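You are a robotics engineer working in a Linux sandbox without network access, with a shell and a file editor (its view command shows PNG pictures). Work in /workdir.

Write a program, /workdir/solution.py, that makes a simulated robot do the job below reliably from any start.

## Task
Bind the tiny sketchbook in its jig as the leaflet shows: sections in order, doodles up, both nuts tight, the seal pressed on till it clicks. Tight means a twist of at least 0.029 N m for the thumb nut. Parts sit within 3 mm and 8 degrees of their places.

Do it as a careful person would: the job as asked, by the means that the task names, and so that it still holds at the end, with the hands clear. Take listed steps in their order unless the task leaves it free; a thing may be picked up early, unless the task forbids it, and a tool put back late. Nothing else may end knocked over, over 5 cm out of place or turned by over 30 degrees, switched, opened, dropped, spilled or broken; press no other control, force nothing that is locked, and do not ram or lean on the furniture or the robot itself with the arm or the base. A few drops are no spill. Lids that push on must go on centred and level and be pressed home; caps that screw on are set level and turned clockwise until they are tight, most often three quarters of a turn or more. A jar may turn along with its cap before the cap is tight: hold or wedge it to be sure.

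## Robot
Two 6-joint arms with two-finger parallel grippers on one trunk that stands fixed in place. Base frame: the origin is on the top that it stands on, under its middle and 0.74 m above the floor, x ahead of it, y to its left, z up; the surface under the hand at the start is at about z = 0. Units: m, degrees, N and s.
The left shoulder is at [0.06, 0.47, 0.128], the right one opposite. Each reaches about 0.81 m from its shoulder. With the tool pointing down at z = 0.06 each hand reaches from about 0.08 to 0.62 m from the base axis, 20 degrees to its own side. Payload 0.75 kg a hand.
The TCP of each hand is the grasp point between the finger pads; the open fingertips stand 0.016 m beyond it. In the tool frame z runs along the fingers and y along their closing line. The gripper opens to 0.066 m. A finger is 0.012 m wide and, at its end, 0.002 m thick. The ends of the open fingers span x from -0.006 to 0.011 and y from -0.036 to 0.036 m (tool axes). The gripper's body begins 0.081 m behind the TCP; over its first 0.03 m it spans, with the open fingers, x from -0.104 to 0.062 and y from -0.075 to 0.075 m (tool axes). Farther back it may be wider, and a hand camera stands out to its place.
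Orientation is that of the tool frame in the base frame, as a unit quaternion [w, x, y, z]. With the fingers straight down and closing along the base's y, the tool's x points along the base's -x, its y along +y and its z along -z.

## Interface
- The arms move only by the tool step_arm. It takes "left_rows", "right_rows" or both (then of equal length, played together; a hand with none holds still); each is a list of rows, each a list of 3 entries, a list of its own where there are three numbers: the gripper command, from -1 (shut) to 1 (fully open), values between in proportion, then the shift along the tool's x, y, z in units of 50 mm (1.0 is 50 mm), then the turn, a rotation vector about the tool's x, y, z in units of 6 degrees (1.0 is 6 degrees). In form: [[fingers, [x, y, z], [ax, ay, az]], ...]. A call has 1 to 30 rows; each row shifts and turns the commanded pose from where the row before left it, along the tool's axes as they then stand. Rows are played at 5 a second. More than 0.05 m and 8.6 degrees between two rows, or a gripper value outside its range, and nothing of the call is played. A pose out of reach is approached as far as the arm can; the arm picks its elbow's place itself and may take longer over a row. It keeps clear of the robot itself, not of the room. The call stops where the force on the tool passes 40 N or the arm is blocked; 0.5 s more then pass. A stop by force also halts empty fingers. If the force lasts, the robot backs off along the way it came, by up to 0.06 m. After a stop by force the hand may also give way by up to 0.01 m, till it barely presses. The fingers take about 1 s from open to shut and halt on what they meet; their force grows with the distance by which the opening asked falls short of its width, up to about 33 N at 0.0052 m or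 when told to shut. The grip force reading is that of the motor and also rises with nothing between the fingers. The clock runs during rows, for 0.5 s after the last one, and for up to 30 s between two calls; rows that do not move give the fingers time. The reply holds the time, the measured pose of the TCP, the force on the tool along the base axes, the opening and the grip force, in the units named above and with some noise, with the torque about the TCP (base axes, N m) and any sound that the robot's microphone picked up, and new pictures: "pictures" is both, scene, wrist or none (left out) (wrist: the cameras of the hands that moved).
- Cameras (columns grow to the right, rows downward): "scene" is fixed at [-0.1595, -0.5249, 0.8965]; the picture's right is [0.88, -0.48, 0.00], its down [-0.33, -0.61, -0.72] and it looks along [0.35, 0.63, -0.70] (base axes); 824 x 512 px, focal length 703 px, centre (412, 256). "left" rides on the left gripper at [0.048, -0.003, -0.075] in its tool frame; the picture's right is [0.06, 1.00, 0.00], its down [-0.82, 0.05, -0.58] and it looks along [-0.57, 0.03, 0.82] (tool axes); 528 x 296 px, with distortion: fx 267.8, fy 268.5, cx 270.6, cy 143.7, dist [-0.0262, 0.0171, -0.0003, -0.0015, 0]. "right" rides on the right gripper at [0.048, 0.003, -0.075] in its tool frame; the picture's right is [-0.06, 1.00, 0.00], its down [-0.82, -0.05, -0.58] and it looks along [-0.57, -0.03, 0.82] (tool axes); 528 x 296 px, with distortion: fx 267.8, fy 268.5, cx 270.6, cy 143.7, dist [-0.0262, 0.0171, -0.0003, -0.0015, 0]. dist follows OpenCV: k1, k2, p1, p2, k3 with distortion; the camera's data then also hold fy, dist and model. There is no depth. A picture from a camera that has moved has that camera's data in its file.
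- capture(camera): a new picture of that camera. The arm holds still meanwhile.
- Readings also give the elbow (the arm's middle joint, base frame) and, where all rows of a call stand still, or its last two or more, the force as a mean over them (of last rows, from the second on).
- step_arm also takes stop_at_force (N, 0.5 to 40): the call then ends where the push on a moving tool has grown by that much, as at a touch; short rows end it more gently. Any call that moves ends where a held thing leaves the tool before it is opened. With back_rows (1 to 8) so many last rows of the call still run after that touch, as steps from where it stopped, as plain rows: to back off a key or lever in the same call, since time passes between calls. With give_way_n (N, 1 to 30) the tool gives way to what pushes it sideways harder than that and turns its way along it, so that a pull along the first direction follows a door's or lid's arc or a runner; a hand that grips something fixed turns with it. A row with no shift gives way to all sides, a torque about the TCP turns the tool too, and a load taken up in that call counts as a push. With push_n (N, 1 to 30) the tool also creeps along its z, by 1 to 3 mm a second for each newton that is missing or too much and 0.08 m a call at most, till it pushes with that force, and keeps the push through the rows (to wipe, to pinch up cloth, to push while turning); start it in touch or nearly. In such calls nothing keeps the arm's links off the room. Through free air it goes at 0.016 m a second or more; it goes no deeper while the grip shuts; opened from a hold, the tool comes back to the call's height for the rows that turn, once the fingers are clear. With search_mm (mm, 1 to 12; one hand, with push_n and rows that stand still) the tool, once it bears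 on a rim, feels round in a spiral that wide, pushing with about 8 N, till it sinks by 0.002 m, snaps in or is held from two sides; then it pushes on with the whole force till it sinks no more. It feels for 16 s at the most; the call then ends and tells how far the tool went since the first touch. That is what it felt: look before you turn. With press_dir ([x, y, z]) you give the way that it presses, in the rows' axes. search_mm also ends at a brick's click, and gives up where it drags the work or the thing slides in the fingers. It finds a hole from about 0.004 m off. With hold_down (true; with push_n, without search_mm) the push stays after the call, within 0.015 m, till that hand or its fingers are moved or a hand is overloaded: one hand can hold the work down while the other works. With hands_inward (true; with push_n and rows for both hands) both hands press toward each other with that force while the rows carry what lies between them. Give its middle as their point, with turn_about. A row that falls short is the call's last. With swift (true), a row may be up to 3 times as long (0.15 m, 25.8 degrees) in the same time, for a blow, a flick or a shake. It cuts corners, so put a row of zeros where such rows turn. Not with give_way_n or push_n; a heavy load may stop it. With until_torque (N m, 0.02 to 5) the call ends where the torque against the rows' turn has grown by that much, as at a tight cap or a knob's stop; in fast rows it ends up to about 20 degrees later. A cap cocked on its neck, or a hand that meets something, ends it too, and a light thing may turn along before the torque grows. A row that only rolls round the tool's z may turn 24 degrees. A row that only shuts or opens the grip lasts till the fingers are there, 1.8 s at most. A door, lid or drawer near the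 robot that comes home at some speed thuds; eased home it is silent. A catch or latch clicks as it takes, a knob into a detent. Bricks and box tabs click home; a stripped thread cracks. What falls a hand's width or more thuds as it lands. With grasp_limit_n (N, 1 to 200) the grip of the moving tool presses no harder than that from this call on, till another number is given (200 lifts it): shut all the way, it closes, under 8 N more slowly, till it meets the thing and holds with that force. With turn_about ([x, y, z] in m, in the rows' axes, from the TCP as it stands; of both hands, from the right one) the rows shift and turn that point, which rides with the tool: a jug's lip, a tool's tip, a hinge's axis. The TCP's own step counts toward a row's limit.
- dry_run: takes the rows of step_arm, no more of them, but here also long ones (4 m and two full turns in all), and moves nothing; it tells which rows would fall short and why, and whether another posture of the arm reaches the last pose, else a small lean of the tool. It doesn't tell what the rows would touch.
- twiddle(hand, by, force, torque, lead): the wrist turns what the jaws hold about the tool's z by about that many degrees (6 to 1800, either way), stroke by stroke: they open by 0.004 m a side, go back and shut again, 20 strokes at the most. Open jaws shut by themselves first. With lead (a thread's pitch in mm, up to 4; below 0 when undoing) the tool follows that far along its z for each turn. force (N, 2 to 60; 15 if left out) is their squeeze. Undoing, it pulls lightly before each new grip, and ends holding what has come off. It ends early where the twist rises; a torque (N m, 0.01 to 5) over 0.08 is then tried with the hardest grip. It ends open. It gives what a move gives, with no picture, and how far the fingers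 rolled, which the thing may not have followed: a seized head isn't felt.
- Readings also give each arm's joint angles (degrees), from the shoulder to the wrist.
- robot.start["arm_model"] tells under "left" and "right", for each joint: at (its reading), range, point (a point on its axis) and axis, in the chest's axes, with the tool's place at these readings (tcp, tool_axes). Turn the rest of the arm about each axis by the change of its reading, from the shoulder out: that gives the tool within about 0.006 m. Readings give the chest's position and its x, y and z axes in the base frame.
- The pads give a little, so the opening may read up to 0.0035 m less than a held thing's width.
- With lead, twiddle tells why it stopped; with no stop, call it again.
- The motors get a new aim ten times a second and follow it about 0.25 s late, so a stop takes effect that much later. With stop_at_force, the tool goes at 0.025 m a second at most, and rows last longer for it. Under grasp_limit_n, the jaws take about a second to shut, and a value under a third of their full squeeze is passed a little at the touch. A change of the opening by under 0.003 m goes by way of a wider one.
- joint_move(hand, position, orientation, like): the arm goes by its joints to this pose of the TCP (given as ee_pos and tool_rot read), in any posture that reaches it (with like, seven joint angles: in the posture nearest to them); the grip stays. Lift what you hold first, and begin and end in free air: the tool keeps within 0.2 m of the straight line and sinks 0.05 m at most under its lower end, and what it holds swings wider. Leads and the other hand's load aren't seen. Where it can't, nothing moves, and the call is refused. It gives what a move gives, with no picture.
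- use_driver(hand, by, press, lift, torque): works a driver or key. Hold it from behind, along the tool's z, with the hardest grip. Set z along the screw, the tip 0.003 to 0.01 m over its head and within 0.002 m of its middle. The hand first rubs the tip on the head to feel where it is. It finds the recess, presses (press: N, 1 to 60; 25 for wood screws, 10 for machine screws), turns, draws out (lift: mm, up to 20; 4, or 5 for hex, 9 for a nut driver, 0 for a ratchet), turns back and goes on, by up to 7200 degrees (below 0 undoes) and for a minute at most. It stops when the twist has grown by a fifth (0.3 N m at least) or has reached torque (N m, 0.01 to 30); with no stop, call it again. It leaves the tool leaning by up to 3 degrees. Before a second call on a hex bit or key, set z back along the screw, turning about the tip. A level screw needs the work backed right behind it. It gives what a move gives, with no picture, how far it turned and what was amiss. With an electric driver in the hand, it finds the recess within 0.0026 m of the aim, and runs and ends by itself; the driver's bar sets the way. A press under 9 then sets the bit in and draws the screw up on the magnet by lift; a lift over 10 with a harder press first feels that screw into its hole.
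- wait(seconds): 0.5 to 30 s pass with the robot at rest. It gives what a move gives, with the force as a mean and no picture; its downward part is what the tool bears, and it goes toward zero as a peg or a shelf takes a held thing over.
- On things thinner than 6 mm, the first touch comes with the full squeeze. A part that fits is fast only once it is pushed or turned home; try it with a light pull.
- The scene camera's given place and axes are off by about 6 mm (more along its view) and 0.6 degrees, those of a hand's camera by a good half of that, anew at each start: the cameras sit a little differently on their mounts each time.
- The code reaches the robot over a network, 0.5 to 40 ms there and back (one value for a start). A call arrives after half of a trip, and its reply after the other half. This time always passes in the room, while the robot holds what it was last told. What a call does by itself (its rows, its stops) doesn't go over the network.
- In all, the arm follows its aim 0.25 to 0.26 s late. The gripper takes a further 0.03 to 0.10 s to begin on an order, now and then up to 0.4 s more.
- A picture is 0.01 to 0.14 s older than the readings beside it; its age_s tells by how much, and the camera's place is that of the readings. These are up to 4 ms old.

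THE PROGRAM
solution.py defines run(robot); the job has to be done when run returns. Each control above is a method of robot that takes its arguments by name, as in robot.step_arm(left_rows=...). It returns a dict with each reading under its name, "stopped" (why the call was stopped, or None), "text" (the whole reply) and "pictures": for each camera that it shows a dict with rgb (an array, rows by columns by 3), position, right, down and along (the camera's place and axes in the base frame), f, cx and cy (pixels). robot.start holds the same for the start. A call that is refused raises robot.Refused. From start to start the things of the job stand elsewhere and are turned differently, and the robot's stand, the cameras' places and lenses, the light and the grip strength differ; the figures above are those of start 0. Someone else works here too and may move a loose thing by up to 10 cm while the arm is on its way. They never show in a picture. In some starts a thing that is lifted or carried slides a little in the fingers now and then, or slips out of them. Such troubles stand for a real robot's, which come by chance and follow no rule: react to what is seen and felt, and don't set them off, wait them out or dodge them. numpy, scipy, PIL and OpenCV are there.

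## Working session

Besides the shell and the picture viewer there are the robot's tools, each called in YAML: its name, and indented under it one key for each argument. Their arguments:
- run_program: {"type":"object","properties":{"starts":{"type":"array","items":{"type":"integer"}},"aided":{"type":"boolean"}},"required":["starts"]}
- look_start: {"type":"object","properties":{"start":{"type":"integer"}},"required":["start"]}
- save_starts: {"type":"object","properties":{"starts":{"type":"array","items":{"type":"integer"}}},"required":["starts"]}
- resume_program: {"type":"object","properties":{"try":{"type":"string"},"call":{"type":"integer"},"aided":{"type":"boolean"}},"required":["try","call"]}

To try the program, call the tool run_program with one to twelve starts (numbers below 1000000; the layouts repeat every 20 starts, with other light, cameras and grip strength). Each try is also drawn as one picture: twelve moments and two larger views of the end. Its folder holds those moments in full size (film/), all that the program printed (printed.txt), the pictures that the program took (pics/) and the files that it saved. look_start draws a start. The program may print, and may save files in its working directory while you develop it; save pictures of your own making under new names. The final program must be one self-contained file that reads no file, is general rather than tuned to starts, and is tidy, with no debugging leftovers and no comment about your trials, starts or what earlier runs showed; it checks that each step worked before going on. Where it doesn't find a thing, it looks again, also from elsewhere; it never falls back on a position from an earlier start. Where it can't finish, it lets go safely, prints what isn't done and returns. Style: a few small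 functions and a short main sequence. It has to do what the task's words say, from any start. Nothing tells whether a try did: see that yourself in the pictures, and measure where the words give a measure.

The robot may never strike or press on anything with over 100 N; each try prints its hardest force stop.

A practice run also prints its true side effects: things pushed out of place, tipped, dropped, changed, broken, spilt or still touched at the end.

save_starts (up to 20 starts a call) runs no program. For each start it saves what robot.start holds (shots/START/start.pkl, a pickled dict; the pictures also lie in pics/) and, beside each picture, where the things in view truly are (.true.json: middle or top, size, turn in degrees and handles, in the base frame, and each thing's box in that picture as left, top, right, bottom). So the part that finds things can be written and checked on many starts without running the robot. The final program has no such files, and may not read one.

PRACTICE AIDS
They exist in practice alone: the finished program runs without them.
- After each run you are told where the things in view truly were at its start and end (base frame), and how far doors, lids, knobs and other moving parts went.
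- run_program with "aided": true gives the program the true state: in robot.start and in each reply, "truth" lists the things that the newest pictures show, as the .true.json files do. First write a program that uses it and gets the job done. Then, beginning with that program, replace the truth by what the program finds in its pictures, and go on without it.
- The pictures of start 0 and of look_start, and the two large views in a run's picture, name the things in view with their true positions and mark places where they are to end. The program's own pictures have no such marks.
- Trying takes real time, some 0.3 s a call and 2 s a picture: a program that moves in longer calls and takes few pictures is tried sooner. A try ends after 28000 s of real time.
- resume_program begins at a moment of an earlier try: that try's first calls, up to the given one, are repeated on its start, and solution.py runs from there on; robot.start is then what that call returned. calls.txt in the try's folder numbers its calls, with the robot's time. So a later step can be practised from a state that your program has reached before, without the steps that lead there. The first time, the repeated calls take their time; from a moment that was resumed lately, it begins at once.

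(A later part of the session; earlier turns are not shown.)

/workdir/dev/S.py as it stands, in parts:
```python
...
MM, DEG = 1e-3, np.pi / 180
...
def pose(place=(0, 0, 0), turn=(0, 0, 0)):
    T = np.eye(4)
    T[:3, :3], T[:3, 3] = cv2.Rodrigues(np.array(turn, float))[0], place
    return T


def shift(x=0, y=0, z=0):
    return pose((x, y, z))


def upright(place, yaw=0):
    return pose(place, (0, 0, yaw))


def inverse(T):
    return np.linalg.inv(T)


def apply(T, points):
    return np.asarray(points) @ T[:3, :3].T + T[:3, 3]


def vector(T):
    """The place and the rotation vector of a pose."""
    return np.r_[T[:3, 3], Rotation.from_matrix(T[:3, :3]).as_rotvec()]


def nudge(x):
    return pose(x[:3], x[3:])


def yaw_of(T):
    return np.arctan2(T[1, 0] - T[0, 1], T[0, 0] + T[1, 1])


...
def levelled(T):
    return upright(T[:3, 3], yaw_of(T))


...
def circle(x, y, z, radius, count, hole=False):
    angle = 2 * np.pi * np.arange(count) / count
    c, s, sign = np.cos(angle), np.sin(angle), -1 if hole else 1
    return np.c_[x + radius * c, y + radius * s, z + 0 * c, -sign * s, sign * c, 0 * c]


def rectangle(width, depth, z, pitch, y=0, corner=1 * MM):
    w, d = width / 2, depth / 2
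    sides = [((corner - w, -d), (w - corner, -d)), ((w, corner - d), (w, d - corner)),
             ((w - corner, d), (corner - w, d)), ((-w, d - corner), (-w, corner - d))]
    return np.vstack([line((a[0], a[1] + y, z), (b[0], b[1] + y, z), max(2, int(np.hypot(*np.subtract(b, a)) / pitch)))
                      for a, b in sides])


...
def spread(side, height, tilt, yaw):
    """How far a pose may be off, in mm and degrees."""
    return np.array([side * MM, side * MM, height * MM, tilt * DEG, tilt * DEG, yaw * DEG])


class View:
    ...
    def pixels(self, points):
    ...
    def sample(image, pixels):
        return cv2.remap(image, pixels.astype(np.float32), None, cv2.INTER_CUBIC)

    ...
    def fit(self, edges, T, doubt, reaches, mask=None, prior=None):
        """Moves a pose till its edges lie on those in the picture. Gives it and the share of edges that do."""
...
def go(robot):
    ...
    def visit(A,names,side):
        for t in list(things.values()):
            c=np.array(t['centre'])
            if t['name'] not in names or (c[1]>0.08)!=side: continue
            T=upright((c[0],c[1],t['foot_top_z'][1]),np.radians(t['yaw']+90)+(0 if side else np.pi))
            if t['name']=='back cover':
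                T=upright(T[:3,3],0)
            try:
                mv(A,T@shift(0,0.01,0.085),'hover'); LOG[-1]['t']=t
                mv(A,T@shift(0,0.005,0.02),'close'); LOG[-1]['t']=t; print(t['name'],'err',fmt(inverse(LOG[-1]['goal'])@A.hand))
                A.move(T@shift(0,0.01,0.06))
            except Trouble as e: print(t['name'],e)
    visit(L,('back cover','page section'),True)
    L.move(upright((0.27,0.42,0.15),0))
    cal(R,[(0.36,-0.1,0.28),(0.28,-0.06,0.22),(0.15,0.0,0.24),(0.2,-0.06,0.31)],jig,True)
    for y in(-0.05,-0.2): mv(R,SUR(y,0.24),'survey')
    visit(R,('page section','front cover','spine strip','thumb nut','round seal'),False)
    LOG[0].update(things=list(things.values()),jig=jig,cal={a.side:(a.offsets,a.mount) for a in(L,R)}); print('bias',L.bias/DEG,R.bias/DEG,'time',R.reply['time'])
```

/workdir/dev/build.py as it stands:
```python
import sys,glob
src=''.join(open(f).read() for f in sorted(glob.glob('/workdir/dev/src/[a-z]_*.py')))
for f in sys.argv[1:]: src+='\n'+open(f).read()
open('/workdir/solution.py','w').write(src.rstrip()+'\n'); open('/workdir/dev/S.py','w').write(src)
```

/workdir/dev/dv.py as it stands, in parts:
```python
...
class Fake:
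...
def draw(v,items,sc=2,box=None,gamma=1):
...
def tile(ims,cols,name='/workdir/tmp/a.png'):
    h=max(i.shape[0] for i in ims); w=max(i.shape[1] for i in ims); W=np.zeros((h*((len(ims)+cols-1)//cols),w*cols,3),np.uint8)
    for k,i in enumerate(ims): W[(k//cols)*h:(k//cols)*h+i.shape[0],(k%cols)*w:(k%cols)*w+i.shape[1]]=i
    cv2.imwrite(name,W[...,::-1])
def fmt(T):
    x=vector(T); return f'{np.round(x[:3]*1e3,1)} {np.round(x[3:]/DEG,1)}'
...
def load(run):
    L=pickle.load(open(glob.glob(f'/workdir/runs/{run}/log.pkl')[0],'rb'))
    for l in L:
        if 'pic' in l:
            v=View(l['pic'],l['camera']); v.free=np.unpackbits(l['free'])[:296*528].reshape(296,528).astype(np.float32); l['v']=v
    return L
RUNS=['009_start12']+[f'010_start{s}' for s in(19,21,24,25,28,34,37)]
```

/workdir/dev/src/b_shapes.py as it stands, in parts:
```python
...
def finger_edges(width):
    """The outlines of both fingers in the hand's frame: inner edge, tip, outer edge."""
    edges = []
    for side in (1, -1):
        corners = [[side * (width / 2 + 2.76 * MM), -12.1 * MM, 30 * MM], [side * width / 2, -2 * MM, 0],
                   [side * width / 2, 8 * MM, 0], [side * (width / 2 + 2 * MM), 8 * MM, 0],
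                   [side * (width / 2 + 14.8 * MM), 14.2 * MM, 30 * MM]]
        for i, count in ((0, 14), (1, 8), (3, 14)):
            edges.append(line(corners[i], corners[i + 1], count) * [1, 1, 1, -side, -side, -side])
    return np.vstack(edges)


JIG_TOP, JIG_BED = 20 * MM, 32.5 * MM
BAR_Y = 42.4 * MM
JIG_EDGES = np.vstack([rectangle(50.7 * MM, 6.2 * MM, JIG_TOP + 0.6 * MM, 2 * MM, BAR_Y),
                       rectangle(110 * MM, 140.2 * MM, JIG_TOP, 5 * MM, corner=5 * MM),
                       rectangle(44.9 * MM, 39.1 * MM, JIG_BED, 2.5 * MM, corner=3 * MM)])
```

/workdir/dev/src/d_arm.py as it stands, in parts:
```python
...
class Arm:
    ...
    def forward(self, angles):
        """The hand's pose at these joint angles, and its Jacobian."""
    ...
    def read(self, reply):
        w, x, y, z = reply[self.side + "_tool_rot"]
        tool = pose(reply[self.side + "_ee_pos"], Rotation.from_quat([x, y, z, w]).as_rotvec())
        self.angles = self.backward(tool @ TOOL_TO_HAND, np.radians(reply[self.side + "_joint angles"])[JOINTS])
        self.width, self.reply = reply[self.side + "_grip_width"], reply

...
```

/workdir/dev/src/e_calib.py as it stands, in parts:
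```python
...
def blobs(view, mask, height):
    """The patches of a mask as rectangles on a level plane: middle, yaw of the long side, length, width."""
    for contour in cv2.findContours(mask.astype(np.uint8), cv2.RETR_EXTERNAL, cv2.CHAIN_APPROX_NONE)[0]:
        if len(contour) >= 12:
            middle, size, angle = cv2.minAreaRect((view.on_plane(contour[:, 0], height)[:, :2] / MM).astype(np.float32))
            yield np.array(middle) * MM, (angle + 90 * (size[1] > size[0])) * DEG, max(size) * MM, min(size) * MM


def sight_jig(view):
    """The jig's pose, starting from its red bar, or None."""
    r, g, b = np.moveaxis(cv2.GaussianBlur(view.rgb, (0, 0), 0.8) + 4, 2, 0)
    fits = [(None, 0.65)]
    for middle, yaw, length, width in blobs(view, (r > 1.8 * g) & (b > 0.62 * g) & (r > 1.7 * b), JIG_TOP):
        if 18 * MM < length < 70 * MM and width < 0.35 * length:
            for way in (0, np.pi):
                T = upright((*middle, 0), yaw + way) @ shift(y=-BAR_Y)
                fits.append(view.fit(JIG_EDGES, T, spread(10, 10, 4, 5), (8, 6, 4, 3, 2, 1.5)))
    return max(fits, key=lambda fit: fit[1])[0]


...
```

View /workdir/tmp/a.png

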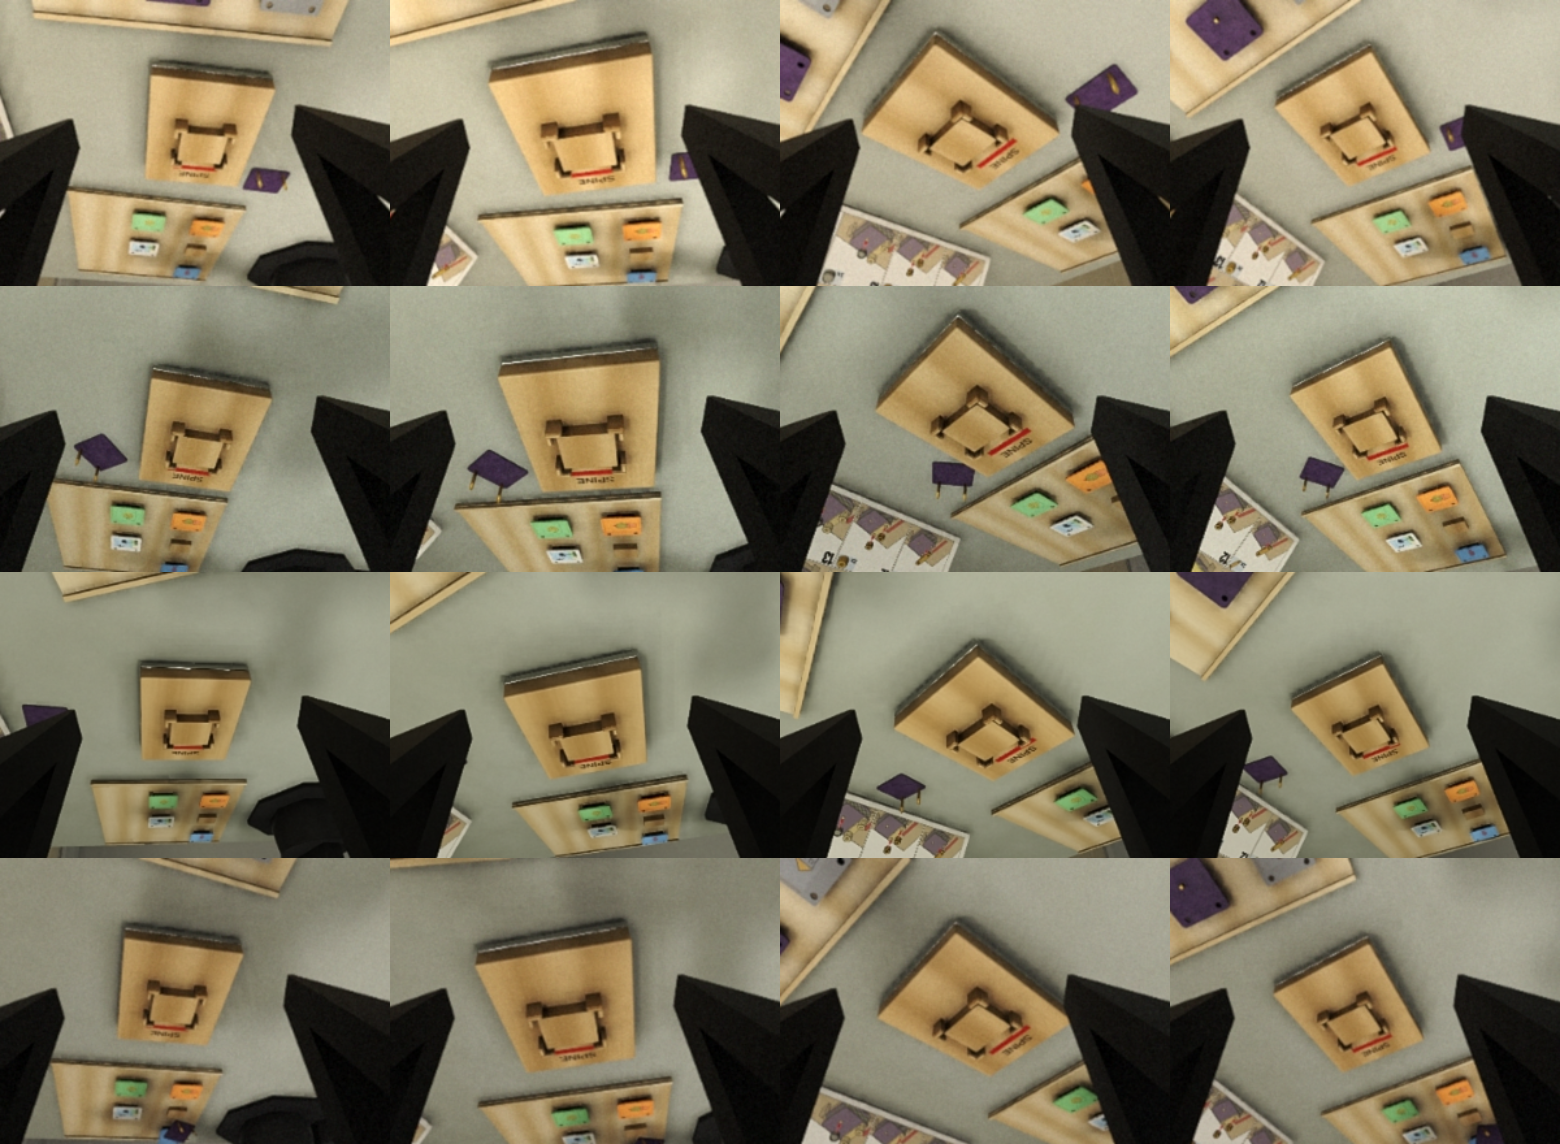

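```bash
cd /workdir/dev; python - <<'E'
s=open('src/b_shapes.py').read()
s=s.replace("-12.1 * MM","-11 * MM").replace("-2 * MM, 0]","-0.9 * MM, 0]").replace("2, 8 * MM, 0]","2, 9.1 * MM, 0]").replace("), 8 * MM, 0]","), 9.1 * MM, 0]").replace("14.2 * MM","15.3 * MM")
open('src/b_shapes.py','w').write(s)
s=open('src/e_calib.py').read()
a=s.index('def sight_jig')
s=s[:a]+'''def sight_jig(view, expected=None):
    """The jig's pose, starting from its red bar, or None."""
    r, g, b = np.moveaxis(cv2.GaussianBlur(view.rgb, (0, 0), 0.6) + 4, 2, 0)
    fits = [(None, 0.6)]
    for middle, yaw, length, width in blobs(view, (r > 1.7 * g) & (b > 0.58 * g) & (r > 1.7 * b), JIG_TOP):
        if 15 * MM < length < 75 * MM and width < 0.4 * length:
            for way in (yaw, yaw + np.pi) if expected is None else (yaw_of(expected),):
                for x in (-7 * MM, 0, 7 * MM):
                    T = upright((*middle, 0), way) @ shift(x, -BAR_Y)
                    fits.append(view.fit(JIG_EDGES, T, spread(10, 10, 3, 4), (8, 6, 4, 3, 2, 1.5)))
    return max(fits, key=lambda fit: fit[1])[0]


def calibrate(arms, sightings, jig):
    """Fits the joints' offsets and the cameras' mounts to sightings of the jig. Gives the jig's pose."""
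    doubt = np.r_[np.tile(np.r_[[1.5 * DEG] * 6, spread(0.3, 0.3, 0.3, 0.3)], 2), 0.1, 0.1, 0.1]
    placed = lambda x: upright((jig[0, 3] + x[24], jig[1, 3] + x[25], 0), yaw_of(jig) + x[26])

    def misses(x):
        errors, own = [x / doubt], dict(zip(arms, x[:24].reshape(2, 2, 6)))
        for arm, angles, seen in sightings:
            T = inverse(placed(x)) @ arm.forward(angles + own[arm][0])[0] @ nudge(own[arm][1]) @ arm.mount @ seen
            errors.append(vector(T) / spread(0.4, 0.5, 0.2, 0.15) * (0.18 / np.linalg.norm(seen[:3, 3])) ** 2)
        return np.concatenate(errors)

    x = least_squares(misses, np.zeros(27), x_scale=doubt, max_nfev=4).x
    x = least_squares(misses, x, x_scale=doubt, loss="soft_l1", f_scale=2, max_nfev=8).x
    for arm, (offsets, mount) in zip(arms, x[:24].reshape(2, 2, 6)):
        arm.offsets, arm.mount = offsets, nudge(mount) @ arm.mount
    return placed(x), misses(x)


'''
open('src/e_calib.py','w').write(s)
E
python build.py; cat >> dv.py <<'E'
def recal(run,verbose=False):
    L=load(run); A={h:Arm(Fake(L[0]['start']),h) for h in('left','right')}; S=[]; jig=None; sc=[]
    for l in L:
        if l['tag'] in('jig','first'):
            a=A[l['side']]; l['v'].camera=a.forward(l['angles'])[0]@a.mount; T=sight_jig(l['v'],jig)
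            if T is not None:
                S.append((a,l['angles'],inverse(l['v'].camera)@T)); jig=levelled(T) if jig is None else jig
                sc.append(round(l['v'].fit(JIG_EDGES,T,spread(1,1,1,1),(1.5,))[1],2))
            else: sc.append(None)
    m={h:a.mount for h,a in A.items()}
    jig,res=calibrate(list(A.values()),S,jig)
    if verbose: print(run,np.array(sc),'\n  ',fmt(jig),[(np.round(a.offsets/DEG,1),fmt(a.mount@inverse(m[h]))) for h,a in A.items()],np.round(np.abs(res[27:].reshape(-1,6)).max(1),1))
    for l in L:
        if 'v' in l: a=A[l['side']]; l['hand']=a.forward(l['angles']+a.offsets)[0]; l['v'].camera=l['hand']@a.mount
    return L,A,jig
E
python - <<'E'
from dv import *
import time
for run in RUNS:
    t=time.time(); L,A,jig=recal(run,True)
    pickle.dump(([{k:v for k,v in l.items() if k!='pic'} for l in L],jig),open(f'/workdir/tmp/{run}.pkl','wb'))
print(time.time()-t)
E
```

```text
009_start12 [0.91 0.86 0.83 0.91 0.81 0.91 0.75 0.75 0.73 0.79] 
   [309.5  99.3   0. ] [ 0.   0.  -0.3] [(array([ 0.2, -0.2,  0.5,  0.5, -1.1,  1.9]), '[0.  0.1 0. ] [ 0.1 -0.1  0.1]'), (array([-1.5, -0.4,  0.7,  3. ,  1.2, -0.2]), '[-0.  0.  0.] [ 0.1 -0.   0. ]')] [0.9 0.7 0.8 0.5 0.9 0.9 0.5 0.4 0.5 0.2]
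010_start19 [0.8  0.81 0.68 0.78 0.74 0.73 0.82 0.81 0.88 0.92] 
   [313.  153.5   0. ] [0.  0.  0.4] [(array([ 0. ,  0.2, -0.1, -1.2, -0.2,  1.9]), '[-0.1 -0.1  0.1] [-0.  -0.1  0.1]'), (array([ 0.6,  0.2, -0.6, -0.8, -1.7,  0.2]), '[0. 0. 0.] [ 0.1 -0.3 -0. ]')] [1.  0.8 1.1 1.6 0.6 0.4 1.  0.5 0.7 1.2]
010_start21 [0.88 0.92 0.9  0.9  0.81 0.86 0.92 0.88 0.94 0.97] 
   [311.9 148.8   0. ] [ 0.  0. -0.] [(array([-0.1,  0.2,  0.2,  0.2, -1.1, -3.5]), '[-0. -0.  0.] [-0.   0.3 -0.1]'), (array([ 0.9,  0.4, -0.1, -2.9, -0.3, -2.1]), '[0. 0. 0.] [ 0.1 -0.1  0.1]')] [1.  0.7 1.4 1.4 1.3 1.7 0.5 0.4 0.6 0.4]
010_start24 [0.77 0.8  0.78 0.79 0.8  0.82 0.86 0.86 0.94 0.97] 
   [311.9 149.6   0. ] [ 0.   0.  -0.7] [(array([ 0.7,  0.4,  0.1, -1.7, -1.2,  0.8]), '[ 0.1 -0.   0. ] [0.1 0.  0. ]'), (array([-1. , -0. ,  0.4,  0.7,  1.2, -0.6]), '[ 0. -0.  0.] [0.1 0.2 0. ]')] [0.8 1.1 0.5 0.9 0.8 0.8 0.9 0.5 0.6 0.3]
010_start25 [np.float64(0.96) np.float64(0.92) np.float64(0.92) np.float64(0.93) np.float64(0.93) np.float64(0.89) None None np.float64(0.92) None] 
   [316.2 197.2   0. ] [ 0.   0.  -0.2] [(array([-1.1, -0.1,  0.6,  3.7, -2.8,  1.6]), '[ 0.1  0.1 -0. ] [ 0.1 -0.1  0.1]'), (array([-1.2, -0.3,  0.6,  1.4,  0.5,  1.1]), '[-0.  0.  0.] [ 0. -0. -0.]')] [0.7 0.8 0.1 0.8 0.5 0.9 0.5]
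010_start28 [0.95 0.92 0.89 0.91 0.88 0.93 0.92 0.78 0.87 0.9 ] 
   [306.  151.3   0. ] [0.  0.  0.1] [(array([-0.6,  0.1,  0.2,  0.6,  1.4,  2.5]), '[ 0.1  0.  -0. ] [0.2 0.1 0.1]'), (array([-0.6, -0.6,  0.8,  1.8,  1.2, -0.9]), '[0. 0. 0.] [ 0.1 -0.1  0. ]')] [1.2 0.8 0.6 1.1 0.5 1.2 0.4 0.3 0.2 0.1]
010_start34 [0.85 0.92 0.8  0.9  0.8  0.86 0.84 0.78 0.83 0.86] 
   [314.6 151.    0. ] [0.  0.  0.4] [(array([-0.5,  0.2, -0.2,  0.5, -0.5,  0.5]), '[-0.1 -0.1  0. ] [-0.  -0.1  0. ]'), (array([ 0.3,  0.3, -0.2, -1.2, -1.1,  2.2]), '[ 0. -0. -0.] [ 0.  -0.  -0.1]')] [1.  0.4 0.6 0.5 0.2 0.7 0.3 0.4 0.4 0.5]
010_start37 [0.95 0.92 0.9  0.86 0.88 0.89 0.83 0.75 0.88 0.86] 
   [307.2  99.3   0. ] [0.  0.  0.6] [(array([-1.7, -0.5,  0.5,  3.9,  0.9, -2.1]), '[-0.1  0.  -0. ] [-0.1  0.4 -0.1]'), (array([-1.5, -0.9,  1.2,  3.3,  0.6,  1.5]), '[-0.1  0.   0. ] [ 0.1  0.1 -0.1]')] [1.7 2.4 1.5 1.5 1.4 1.5 0.4 0.5 0.9 0.3]
1.621009349822998
```

```bash
cd /workdir/dev; python - <<'E'
s=open('src/e_calib.py').read()
a=s.index('def sight_jig'); b=s.index('def calibrate')
s=s[:a]+'''def sight_jig(view, expected=None):
    """The jig's pose, looked for about the expected one or else from its red bar, or None."""
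    if expected is None:
        r, g, b = np.moveaxis(cv2.GaussianBlur(view.rgb, (0, 0), 0.6) + 4, 2, 0)
        bars = blobs(view, (r > 1.7 * g) & (b > 0.58 * g) & (r > 1.7 * b), JIG_TOP)
        guesses = [upright((*middle, 0), yaw + way) @ shift(y=-BAR_Y) for middle, yaw, length, width in bars
                   for way in (0, np.pi) if 35 * MM < length < 70 * MM and width < 12 * MM]
    else:
        guesses = [expected @ shift(x * MM, y * MM) for x in range(-27, 28, 9) for y in range(-27, 28, 9)]
    fits = [view.fit(JIG_EDGES, T, spread(10, 10, 3, 4), (8, 6, 4, 3, 2, 1.5)) for T in guesses]
    return max(fits + [(None, 0.6)], key=lambda fit: fit[1])[0]


'''+s[b:]
open('src/e_calib.py','w').write(s)
E
python build.py; cat > t7.py <<'E'
from dv import *
for run in RUNS:
    L,A,jig=recal(run,run[-2:] in('25','19'))
    pickle.dump(([{k:v for k,v in l.items() if k!='pic'} for l in L],jig),open(f'/workdir/tmp/{run}.pkl','wb'))
E
time python t7.py; cat > t8.py <<'E'
from dv import *
PAGE=np.vstack([rectangle(45*MM,41.2*MM,2*MM,2.5*MM,corner=3*MM)]+[circle(s*16*MM,16*MM,2*MM,2.3*MM,10,True) for s in(-1,1)])
def uvl(c): c=np.log(c+3); return np.array([c[0]-c[1],c[2]-c[1],c.mean()])
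rows=[]
for run in RUNS:
    L,jig=pickle.load(open(f'/workdir/tmp/{run}.pkl','rb')); W={}
    ring=apply(jig,rectangle(.15,.17,0,.005)[:,:3])
    for h in('left','right'):
        c=[]
        for l in L:
            if l['tag']=='jig' and l['side']==h:
                p=l['v'].pixels(ring); c.append(l['v'].sample(l['v'].rgb,p[None])[0][l['v'].seen(p)])
        W[h]=np.median(np.vstack(c),0)
    print(run,W)
    V=[l for l in L if l['tag'] in('survey','hover','close')]
    for l in L:
        if l['tag']!='close': continue
        t=l['t']; v=l['v']; T=upright((t['centre'][0]+jig[0,3]-[x for x in L[0]['things'] if 'jig' in x['name']][0]['centre'][0],t['centre'][1],t['foot_top_z'][0]),np.radians(t['yaw']+90)); n=t['name']
        if t['tilt']>3: continue
        if n=='page section':
            T,sc=max([v.fit(PAGE,T@shift(x*MM,y*MM),spread(10,3,1,3),(6,4,2,1.5)) for x in(-4,0,4) for y in(-4,0,4)],key=lambda f:f[1])
            P=np.array([[x*MM,y*MM,2*MM] for x in range(-10,11,2) for y in(13,15,17)])
        elif 'cover' in n: P=np.array([[x*MM,y*MM,2*MM] for x in range(-10,11,2) for y in(-10,0,10)])
        elif 'strip' in n: P=np.array([[x*MM,0,3*MM] for x in range(-8,9,2)])
        else: continue
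        for k in V:
            p=k['v'].pixels(apply(T,P))
            if k['side']==l['side'] and k['v'].seen(p).all() and('page' in n or k is l): rows.append((run,n,id(l),k['tag'],uvl(np.median(k['v'].sample(k['v'].rgb,p[None])[0],0))-uvl(W[k['side']])))
    for k in V:
        if k['tag']=='survey':
            for n,P in(('jigwood',apply(jig,[[.04,-.05,.02],[-.04,-.05,.02],[0,0,.032]])),('table',np.array([[.15,y,0] for y in np.arange(-.3,.3,.05)]))):
                p=k['v'].pixels(P)
                for c in k['v'].sample(cv2.GaussianBlur(k['v'].rgb,(0,0),2),p[None])[0][k['v'].seen(p)]: rows.append((run,n,0,'',uvl(c)-uvl(W[k['side']])))
im=np.full((900,1500,3),255,np.uint8)
for run,n,i,tag,c in rows:
    col=np.clip(np.exp(np.array([c[0],0,c[1]])-(c[0]+c[1])/3+min(c[2],.2))*130,0,255)
    for p in((int(450+c[0]*450),int(350-c[1]*300)),(int(1200+c[1]*150),int(300-c[2]*300))):
        cv2.circle(im,p,3,tuple(col.tolist()),-1 if 'page' in n else 1)
for u in np.arange(-1,1.1,.25): cv2.putText(im,f'{u:.2f}',(int(450+u*450),890),0,.4,(0,0,0))
for u in np.arange(-1.75,1.1,.25): cv2.putText(im,f'{u:.2f}',(0,int(350-u*300)),0,.4,(0,0,0)); cv2.putText(im,f'{u:.2f}',(920,int(300-u*300)),0,.4,(0,0,0))
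tile([im],1); pickle.dump(rows,open('/workdir/tmp/cols.pkl','wb'))
E
python t8.py
```

```text
010_start19 [0.8  0.79 0.71 0.79 0.74 0.75 0.83 0.81 0.86 0.92] 
   [313.  153.4   0. ] [0.  0.  0.3] [(array([ 0. ,  0.1, -0.1, -1.2, -0.2,  1.9]), '[-0.1 -0.1  0.1] [-0.  -0.1  0.1]'), (array([ 0.6,  0.2, -0.6, -0.8, -1.7,  0.2]), '[0. 0. 0.] [ 0.1 -0.3 -0. ]')] [1.  0.8 1.1 1.7 0.5 0.3 1.  0.6 0.7 1.2]
010_start25 [0.96 0.94 0.9  0.9  0.93 0.9  0.85 0.92 0.92 0.93] 
   [316.1 197.4   0. ] [ 0.   0.  -0.2] [(array([-1.1, -0.2,  0.6,  3.8, -2.9,  1.6]), '[ 0.1  0.1 -0. ] [ 0.1 -0.1  0.1]'), (array([-1.4, -0.3,  0.4,  1.5,  0.7,  0.9]), '[0. 0. 0.] [ 0.  -0.1 -0. ]')] [0.7 0.9 0.2 0.8 0.5 0.8 0.6 0.2 0.4 0.4]
009_start12 {'left': array([126.493, 125.632, 103.063], dtype=float32), 'right': array([148.123, 138.722, 116.91 ], dtype=float32)}
010_start19 {'left': array([195.958, 183.538, 147.225], dtype=float32), 'right': array([179.657, 171.295, 139.399], dtype=float32)}
010_start21 {'left': array([144.973, 137.635, 106.483], dtype=float32), 'right': array([154.48 , 152.044, 127.   ], dtype=float32)}
010_start24 {'left': array([120.154, 117.085,  90.758], dtype=float32), 'right': array([129.425, 127.551, 104.51 ], dtype=float32)}
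010_start25 {'left': array([134.149, 128.633,  98.67 ], dtype=float32), 'right': array([144.048, 143.02 , 117.981], dtype=float32)}
010_start28 {'left': array([110.274, 101.815,  77.986], dtype=float32), 'right': array([140.242, 136.203, 111.791], dtype=float32)}
010_start34 {'left': array([122.791, 116.529,  91.586], dtype=float32), 'right': array([142.785, 145.251, 121.576], dtype=float32)}
010_start37 {'left': array([117.448, 117.555,  99.411], dtype=float32), 'right': array([135.483, 131.088, 112.275], dtype=float32)}
real	0m51.700s
user	0m50.901s
sys	0m0.668s
```

View /workdir/tmp/a.png

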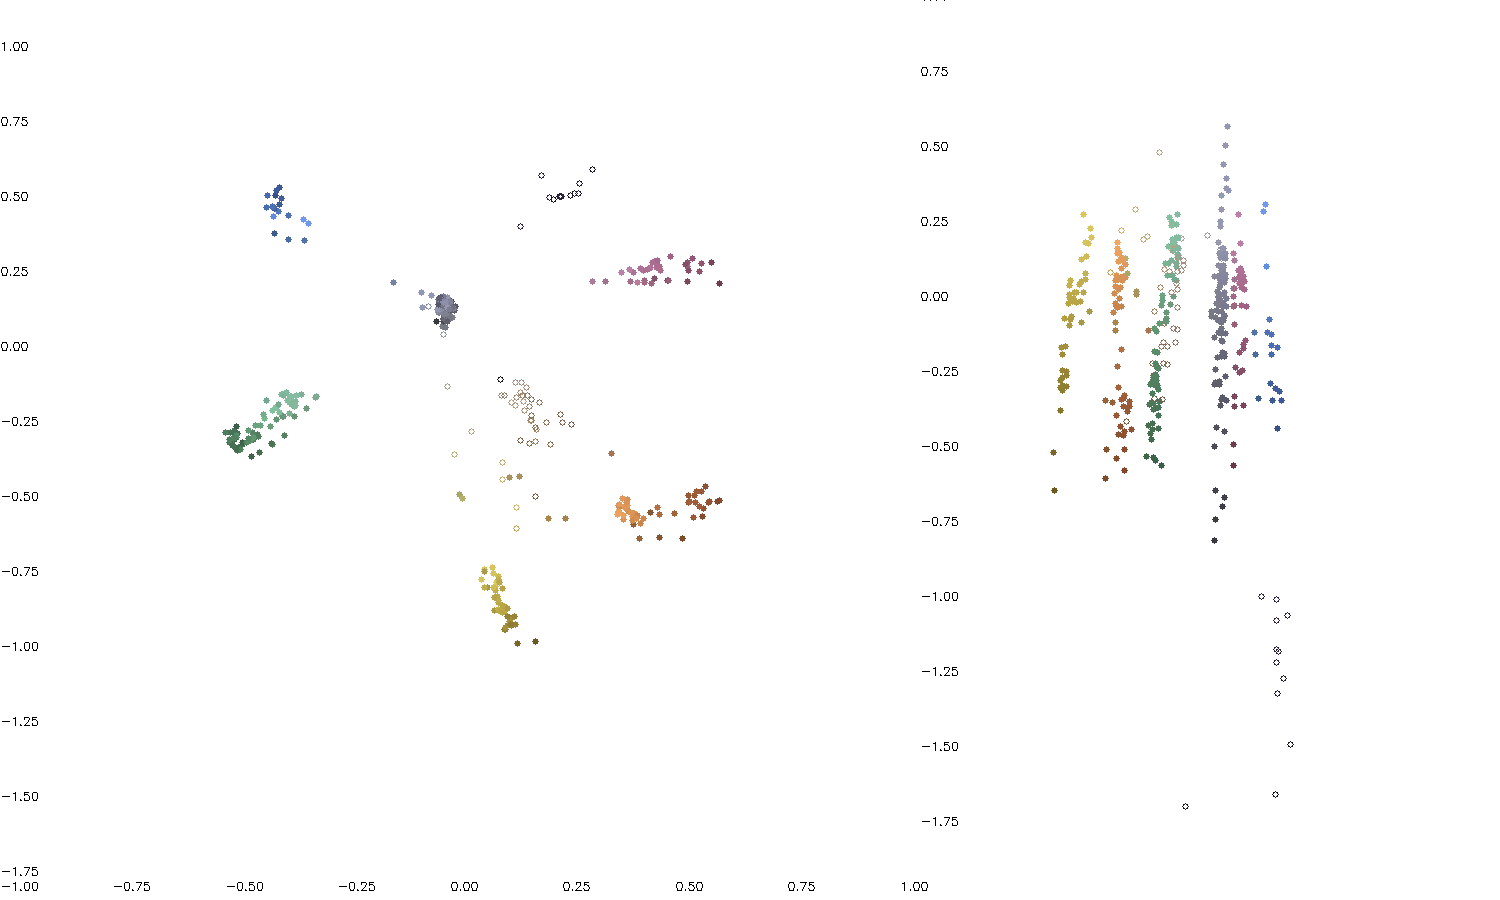

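```bash
cd /workdir/dev; cat > t9.py <<'E'
from dv import *
ims=[]
for run in RUNS:
    L,jig=pickle.load(open(f'/workdir/tmp/{run}.pkl','rb')); row=[]
    T=[t for t in L[0]['things'] if t['name']=='thumb nut'][-1:]+[t for t in L[0]['things'] if t['name'] in('round seal',)][:1]+[t for t in L[0]['things'] if t['name'] in('spine strip',)][:1]
    for t in T:
        S=[l for l in L if l['tag']=='survey' and l['side']=='right' and l['v'].seen(l['v'].pixels(np.array([t['centre']])))[0]][:1]
        H=[l for l in L if l['tag'] in('hover','close') and l['t']['centre']==t['centre']]
        for l in (S+H+[None]*3)[:3]:
            if l is None: row.append(np.zeros((5,5,3),np.uint8)); continue
            p=l['v'].pixels(np.array(t['centre'])); r=int(0.028*268/np.linalg.norm(l['v'].camera[:3,3]-t['centre']))
            row.append(cv2.resize(draw(l['v'],[],1,(*p,r)),(160,160),interpolation=cv2.INTER_CUBIC))
    ims+=(row+[np.zeros((5,5,3),np.uint8)]*9)[:9]
tile(ims,9)
E
python t9.py
```

```text
(no output)
```

View /workdir/tmp/a.png

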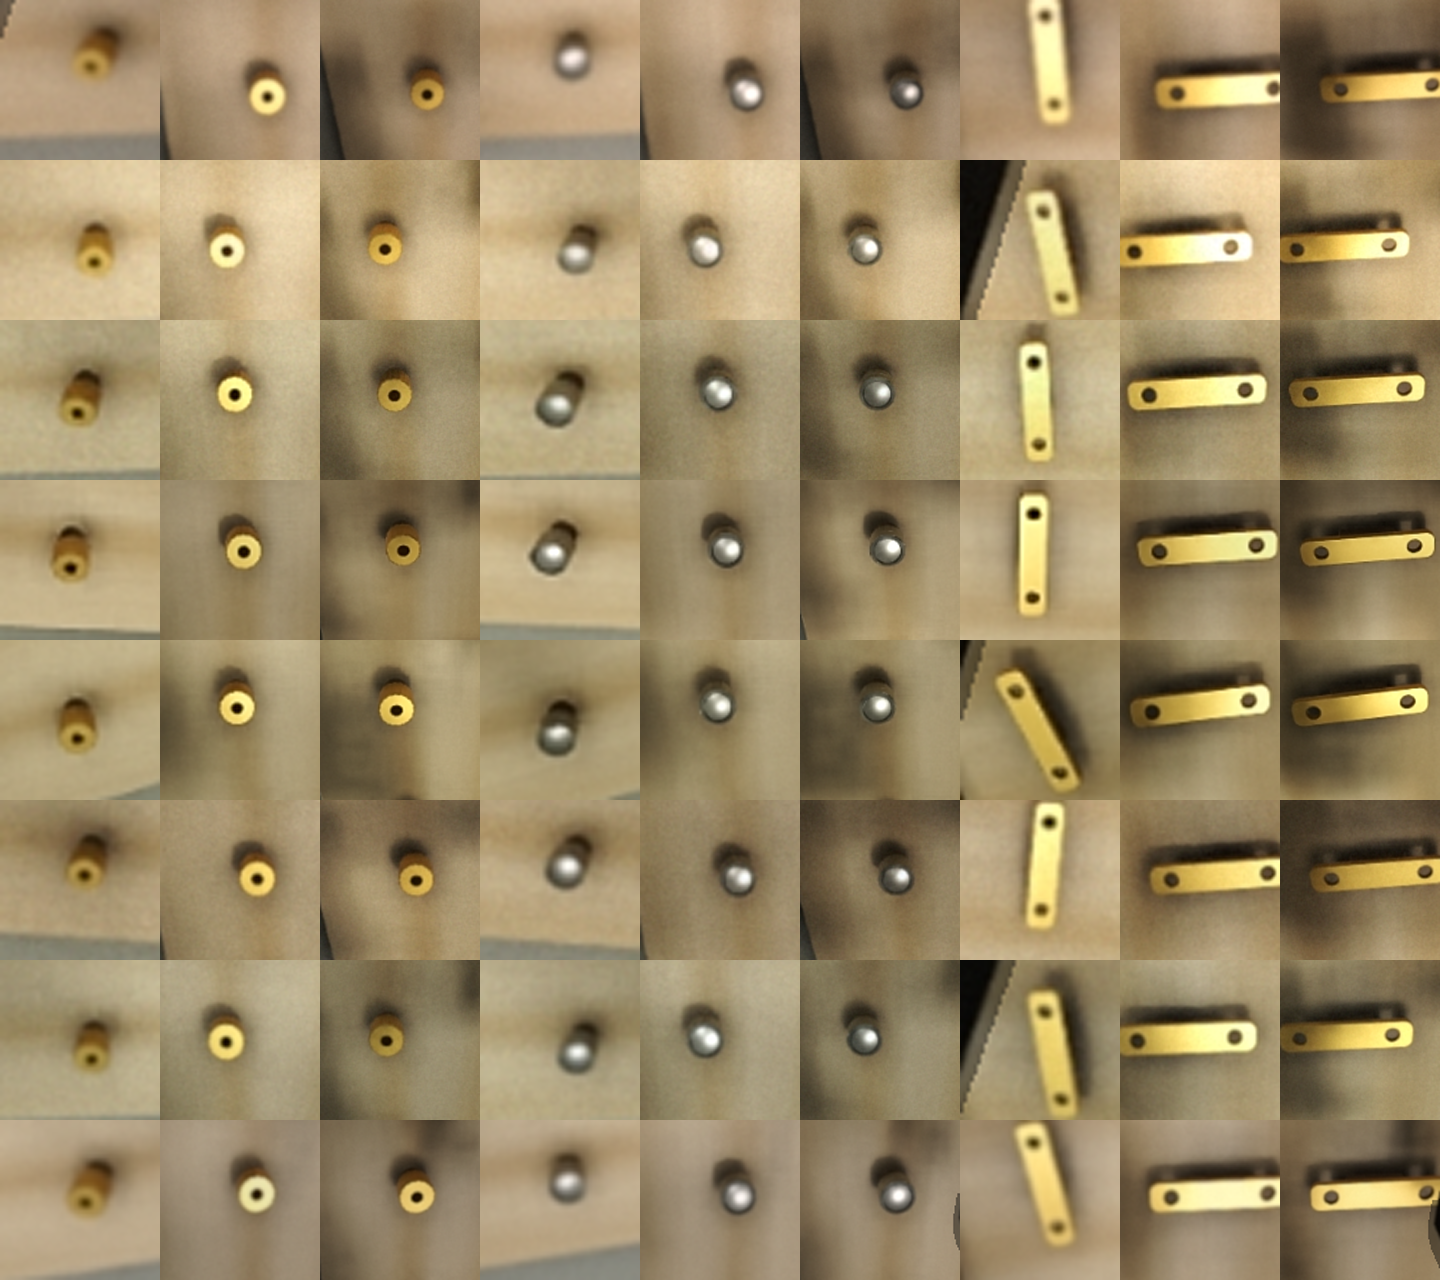

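```bash
cd /workdir/dev; cat > t10.py <<'E'
from dv import *
PAGE=np.vstack([rectangle(45*MM,41.2*MM,2*MM,2.5*MM,corner=3*MM)]+[circle(s*16*MM,16*MM,2*MM,2.3*MM,10,True) for s in(-1,1)])
for run in RUNS:
    L,jig=pickle.load(open(f'/workdir/tmp/{run}.pkl','rb')); E={'left':[],'right':[]}
    for l in L:
        if l['tag']!='close' or l['t']['name']!='page section' or l['t']['tilt']>1: continue
        t=l['t']; v=l['v']; T0=upright((*t['centre'][:2],0.015),np.radians(t['yaw']+90))
        T,sc=max([v.fit(PAGE,T0@shift(x*MM,y*MM),spread(10,5,5,5),(6,4,2,1.5)) for x in range(-12,13,4) for y in range(-12,13,4)],key=lambda f:f[1])
        E[l['side']].append(np.r_[(T-T0)[:3,3]*1e3,vector(T@inverse(T0))[3:]/DEG,sc])
    for h in E: print(run,h,np.round(np.mean(E[h],0),1),'sd',np.round(np.std(E[h],0),1))
E
python t10.py
```

```text
009_start12 left [-8.9 -2.7 -2.3 -0.3  0.4  0.7  0.9] sd [0.6 2.5 0.9 0.3 0.1 0.1 0. ]
009_start12 right [-8.6  2.1 -2.2 -0.5 -0.1  0.8  0.9] sd [0.5 0.2 0.1 0.3 0.2 0.1 0. ]
010_start19 left [ 1.2  3.3 -1.2  0.1  0.1  0.3  0.8] sd [0.2 0.6 0.2 0.4 0.1 0.1 0.1]
010_start19 right [ 5.5  1.7 -1.3 -0.2 -0.2  0.   0.9] sd [0.8 0.2 0.7 0.3 0.1 0.1 0. ]
010_start21 left [ 1.9  0.3 -2.4  0.2  0.2 -0.6  0.9] sd [0.1 0.4 0.3 0.1 0.2 0.1 0. ]
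010_start21 right [ 1.5 -2.7 -1.5 -0.4  0.3  0.2  0.9] sd [0.4 0.1 0.1 0.2 0.1 0.  0. ]
010_start24 left [ 2.7  1.3 -2.4  0.3  0.1 -1.   0.8] sd [0.3 0.2 0.4 0.3 0.2 0.1 0. ]
010_start24 right [-1.8 -2.8 -2.2 -0.1  0.2 -0.4  0.9] sd [0.5 0.1 0.3 0.  0.1 0.1 0. ]
010_start25 left [ 5.8 -2.3 -1.5  0.1  0.1 -0.5  0.9] sd [0.4 0.8 0.2 0.1 0.1 0.1 0. ]
010_start25 right [ 2.7 -3.8 -2.   0.5  0.8  0.2  0.9] sd [1.5 1.2 1.6 1.2 1.1 0.5 0.1]
010_start28 left [-6.   2.2 -1.7  0.1 -0.   0.1  0.9] sd [0.3 0.1 0.  0.  0.3 0.  0. ]
010_start28 right [-5.1 -1.3 -1.5  0.1 -0.  -0.1  0.9] sd [0.2 0.4 0.2 0.4 0.2 0.1 0. ]
010_start34 left [ 2.8  1.9 -0.9  0.1  0.1  0.2  0.8] sd [0.3 0.8 0.2 0.2 0.1 0.  0. ]
010_start34 right [ 5.1 -1.4 -1.7 -0.3 -0.1 -0.1  0.9] sd [0.1 0.1 0.3 0.2 0.2 0.1 0. ]
010_start37 left [-4.8  0.3 -0.6  0.1 -0.   1.2  0.9] sd [0.5 1.  0.2 0.2 0.2 0.1 0. ]
010_start37 right [-4.4 -2.9 -1.6 -0.6 -0.   0.6  0.9] sd [1.2 0.3 0.1 0.1 0.1 0.1 0. ]
```

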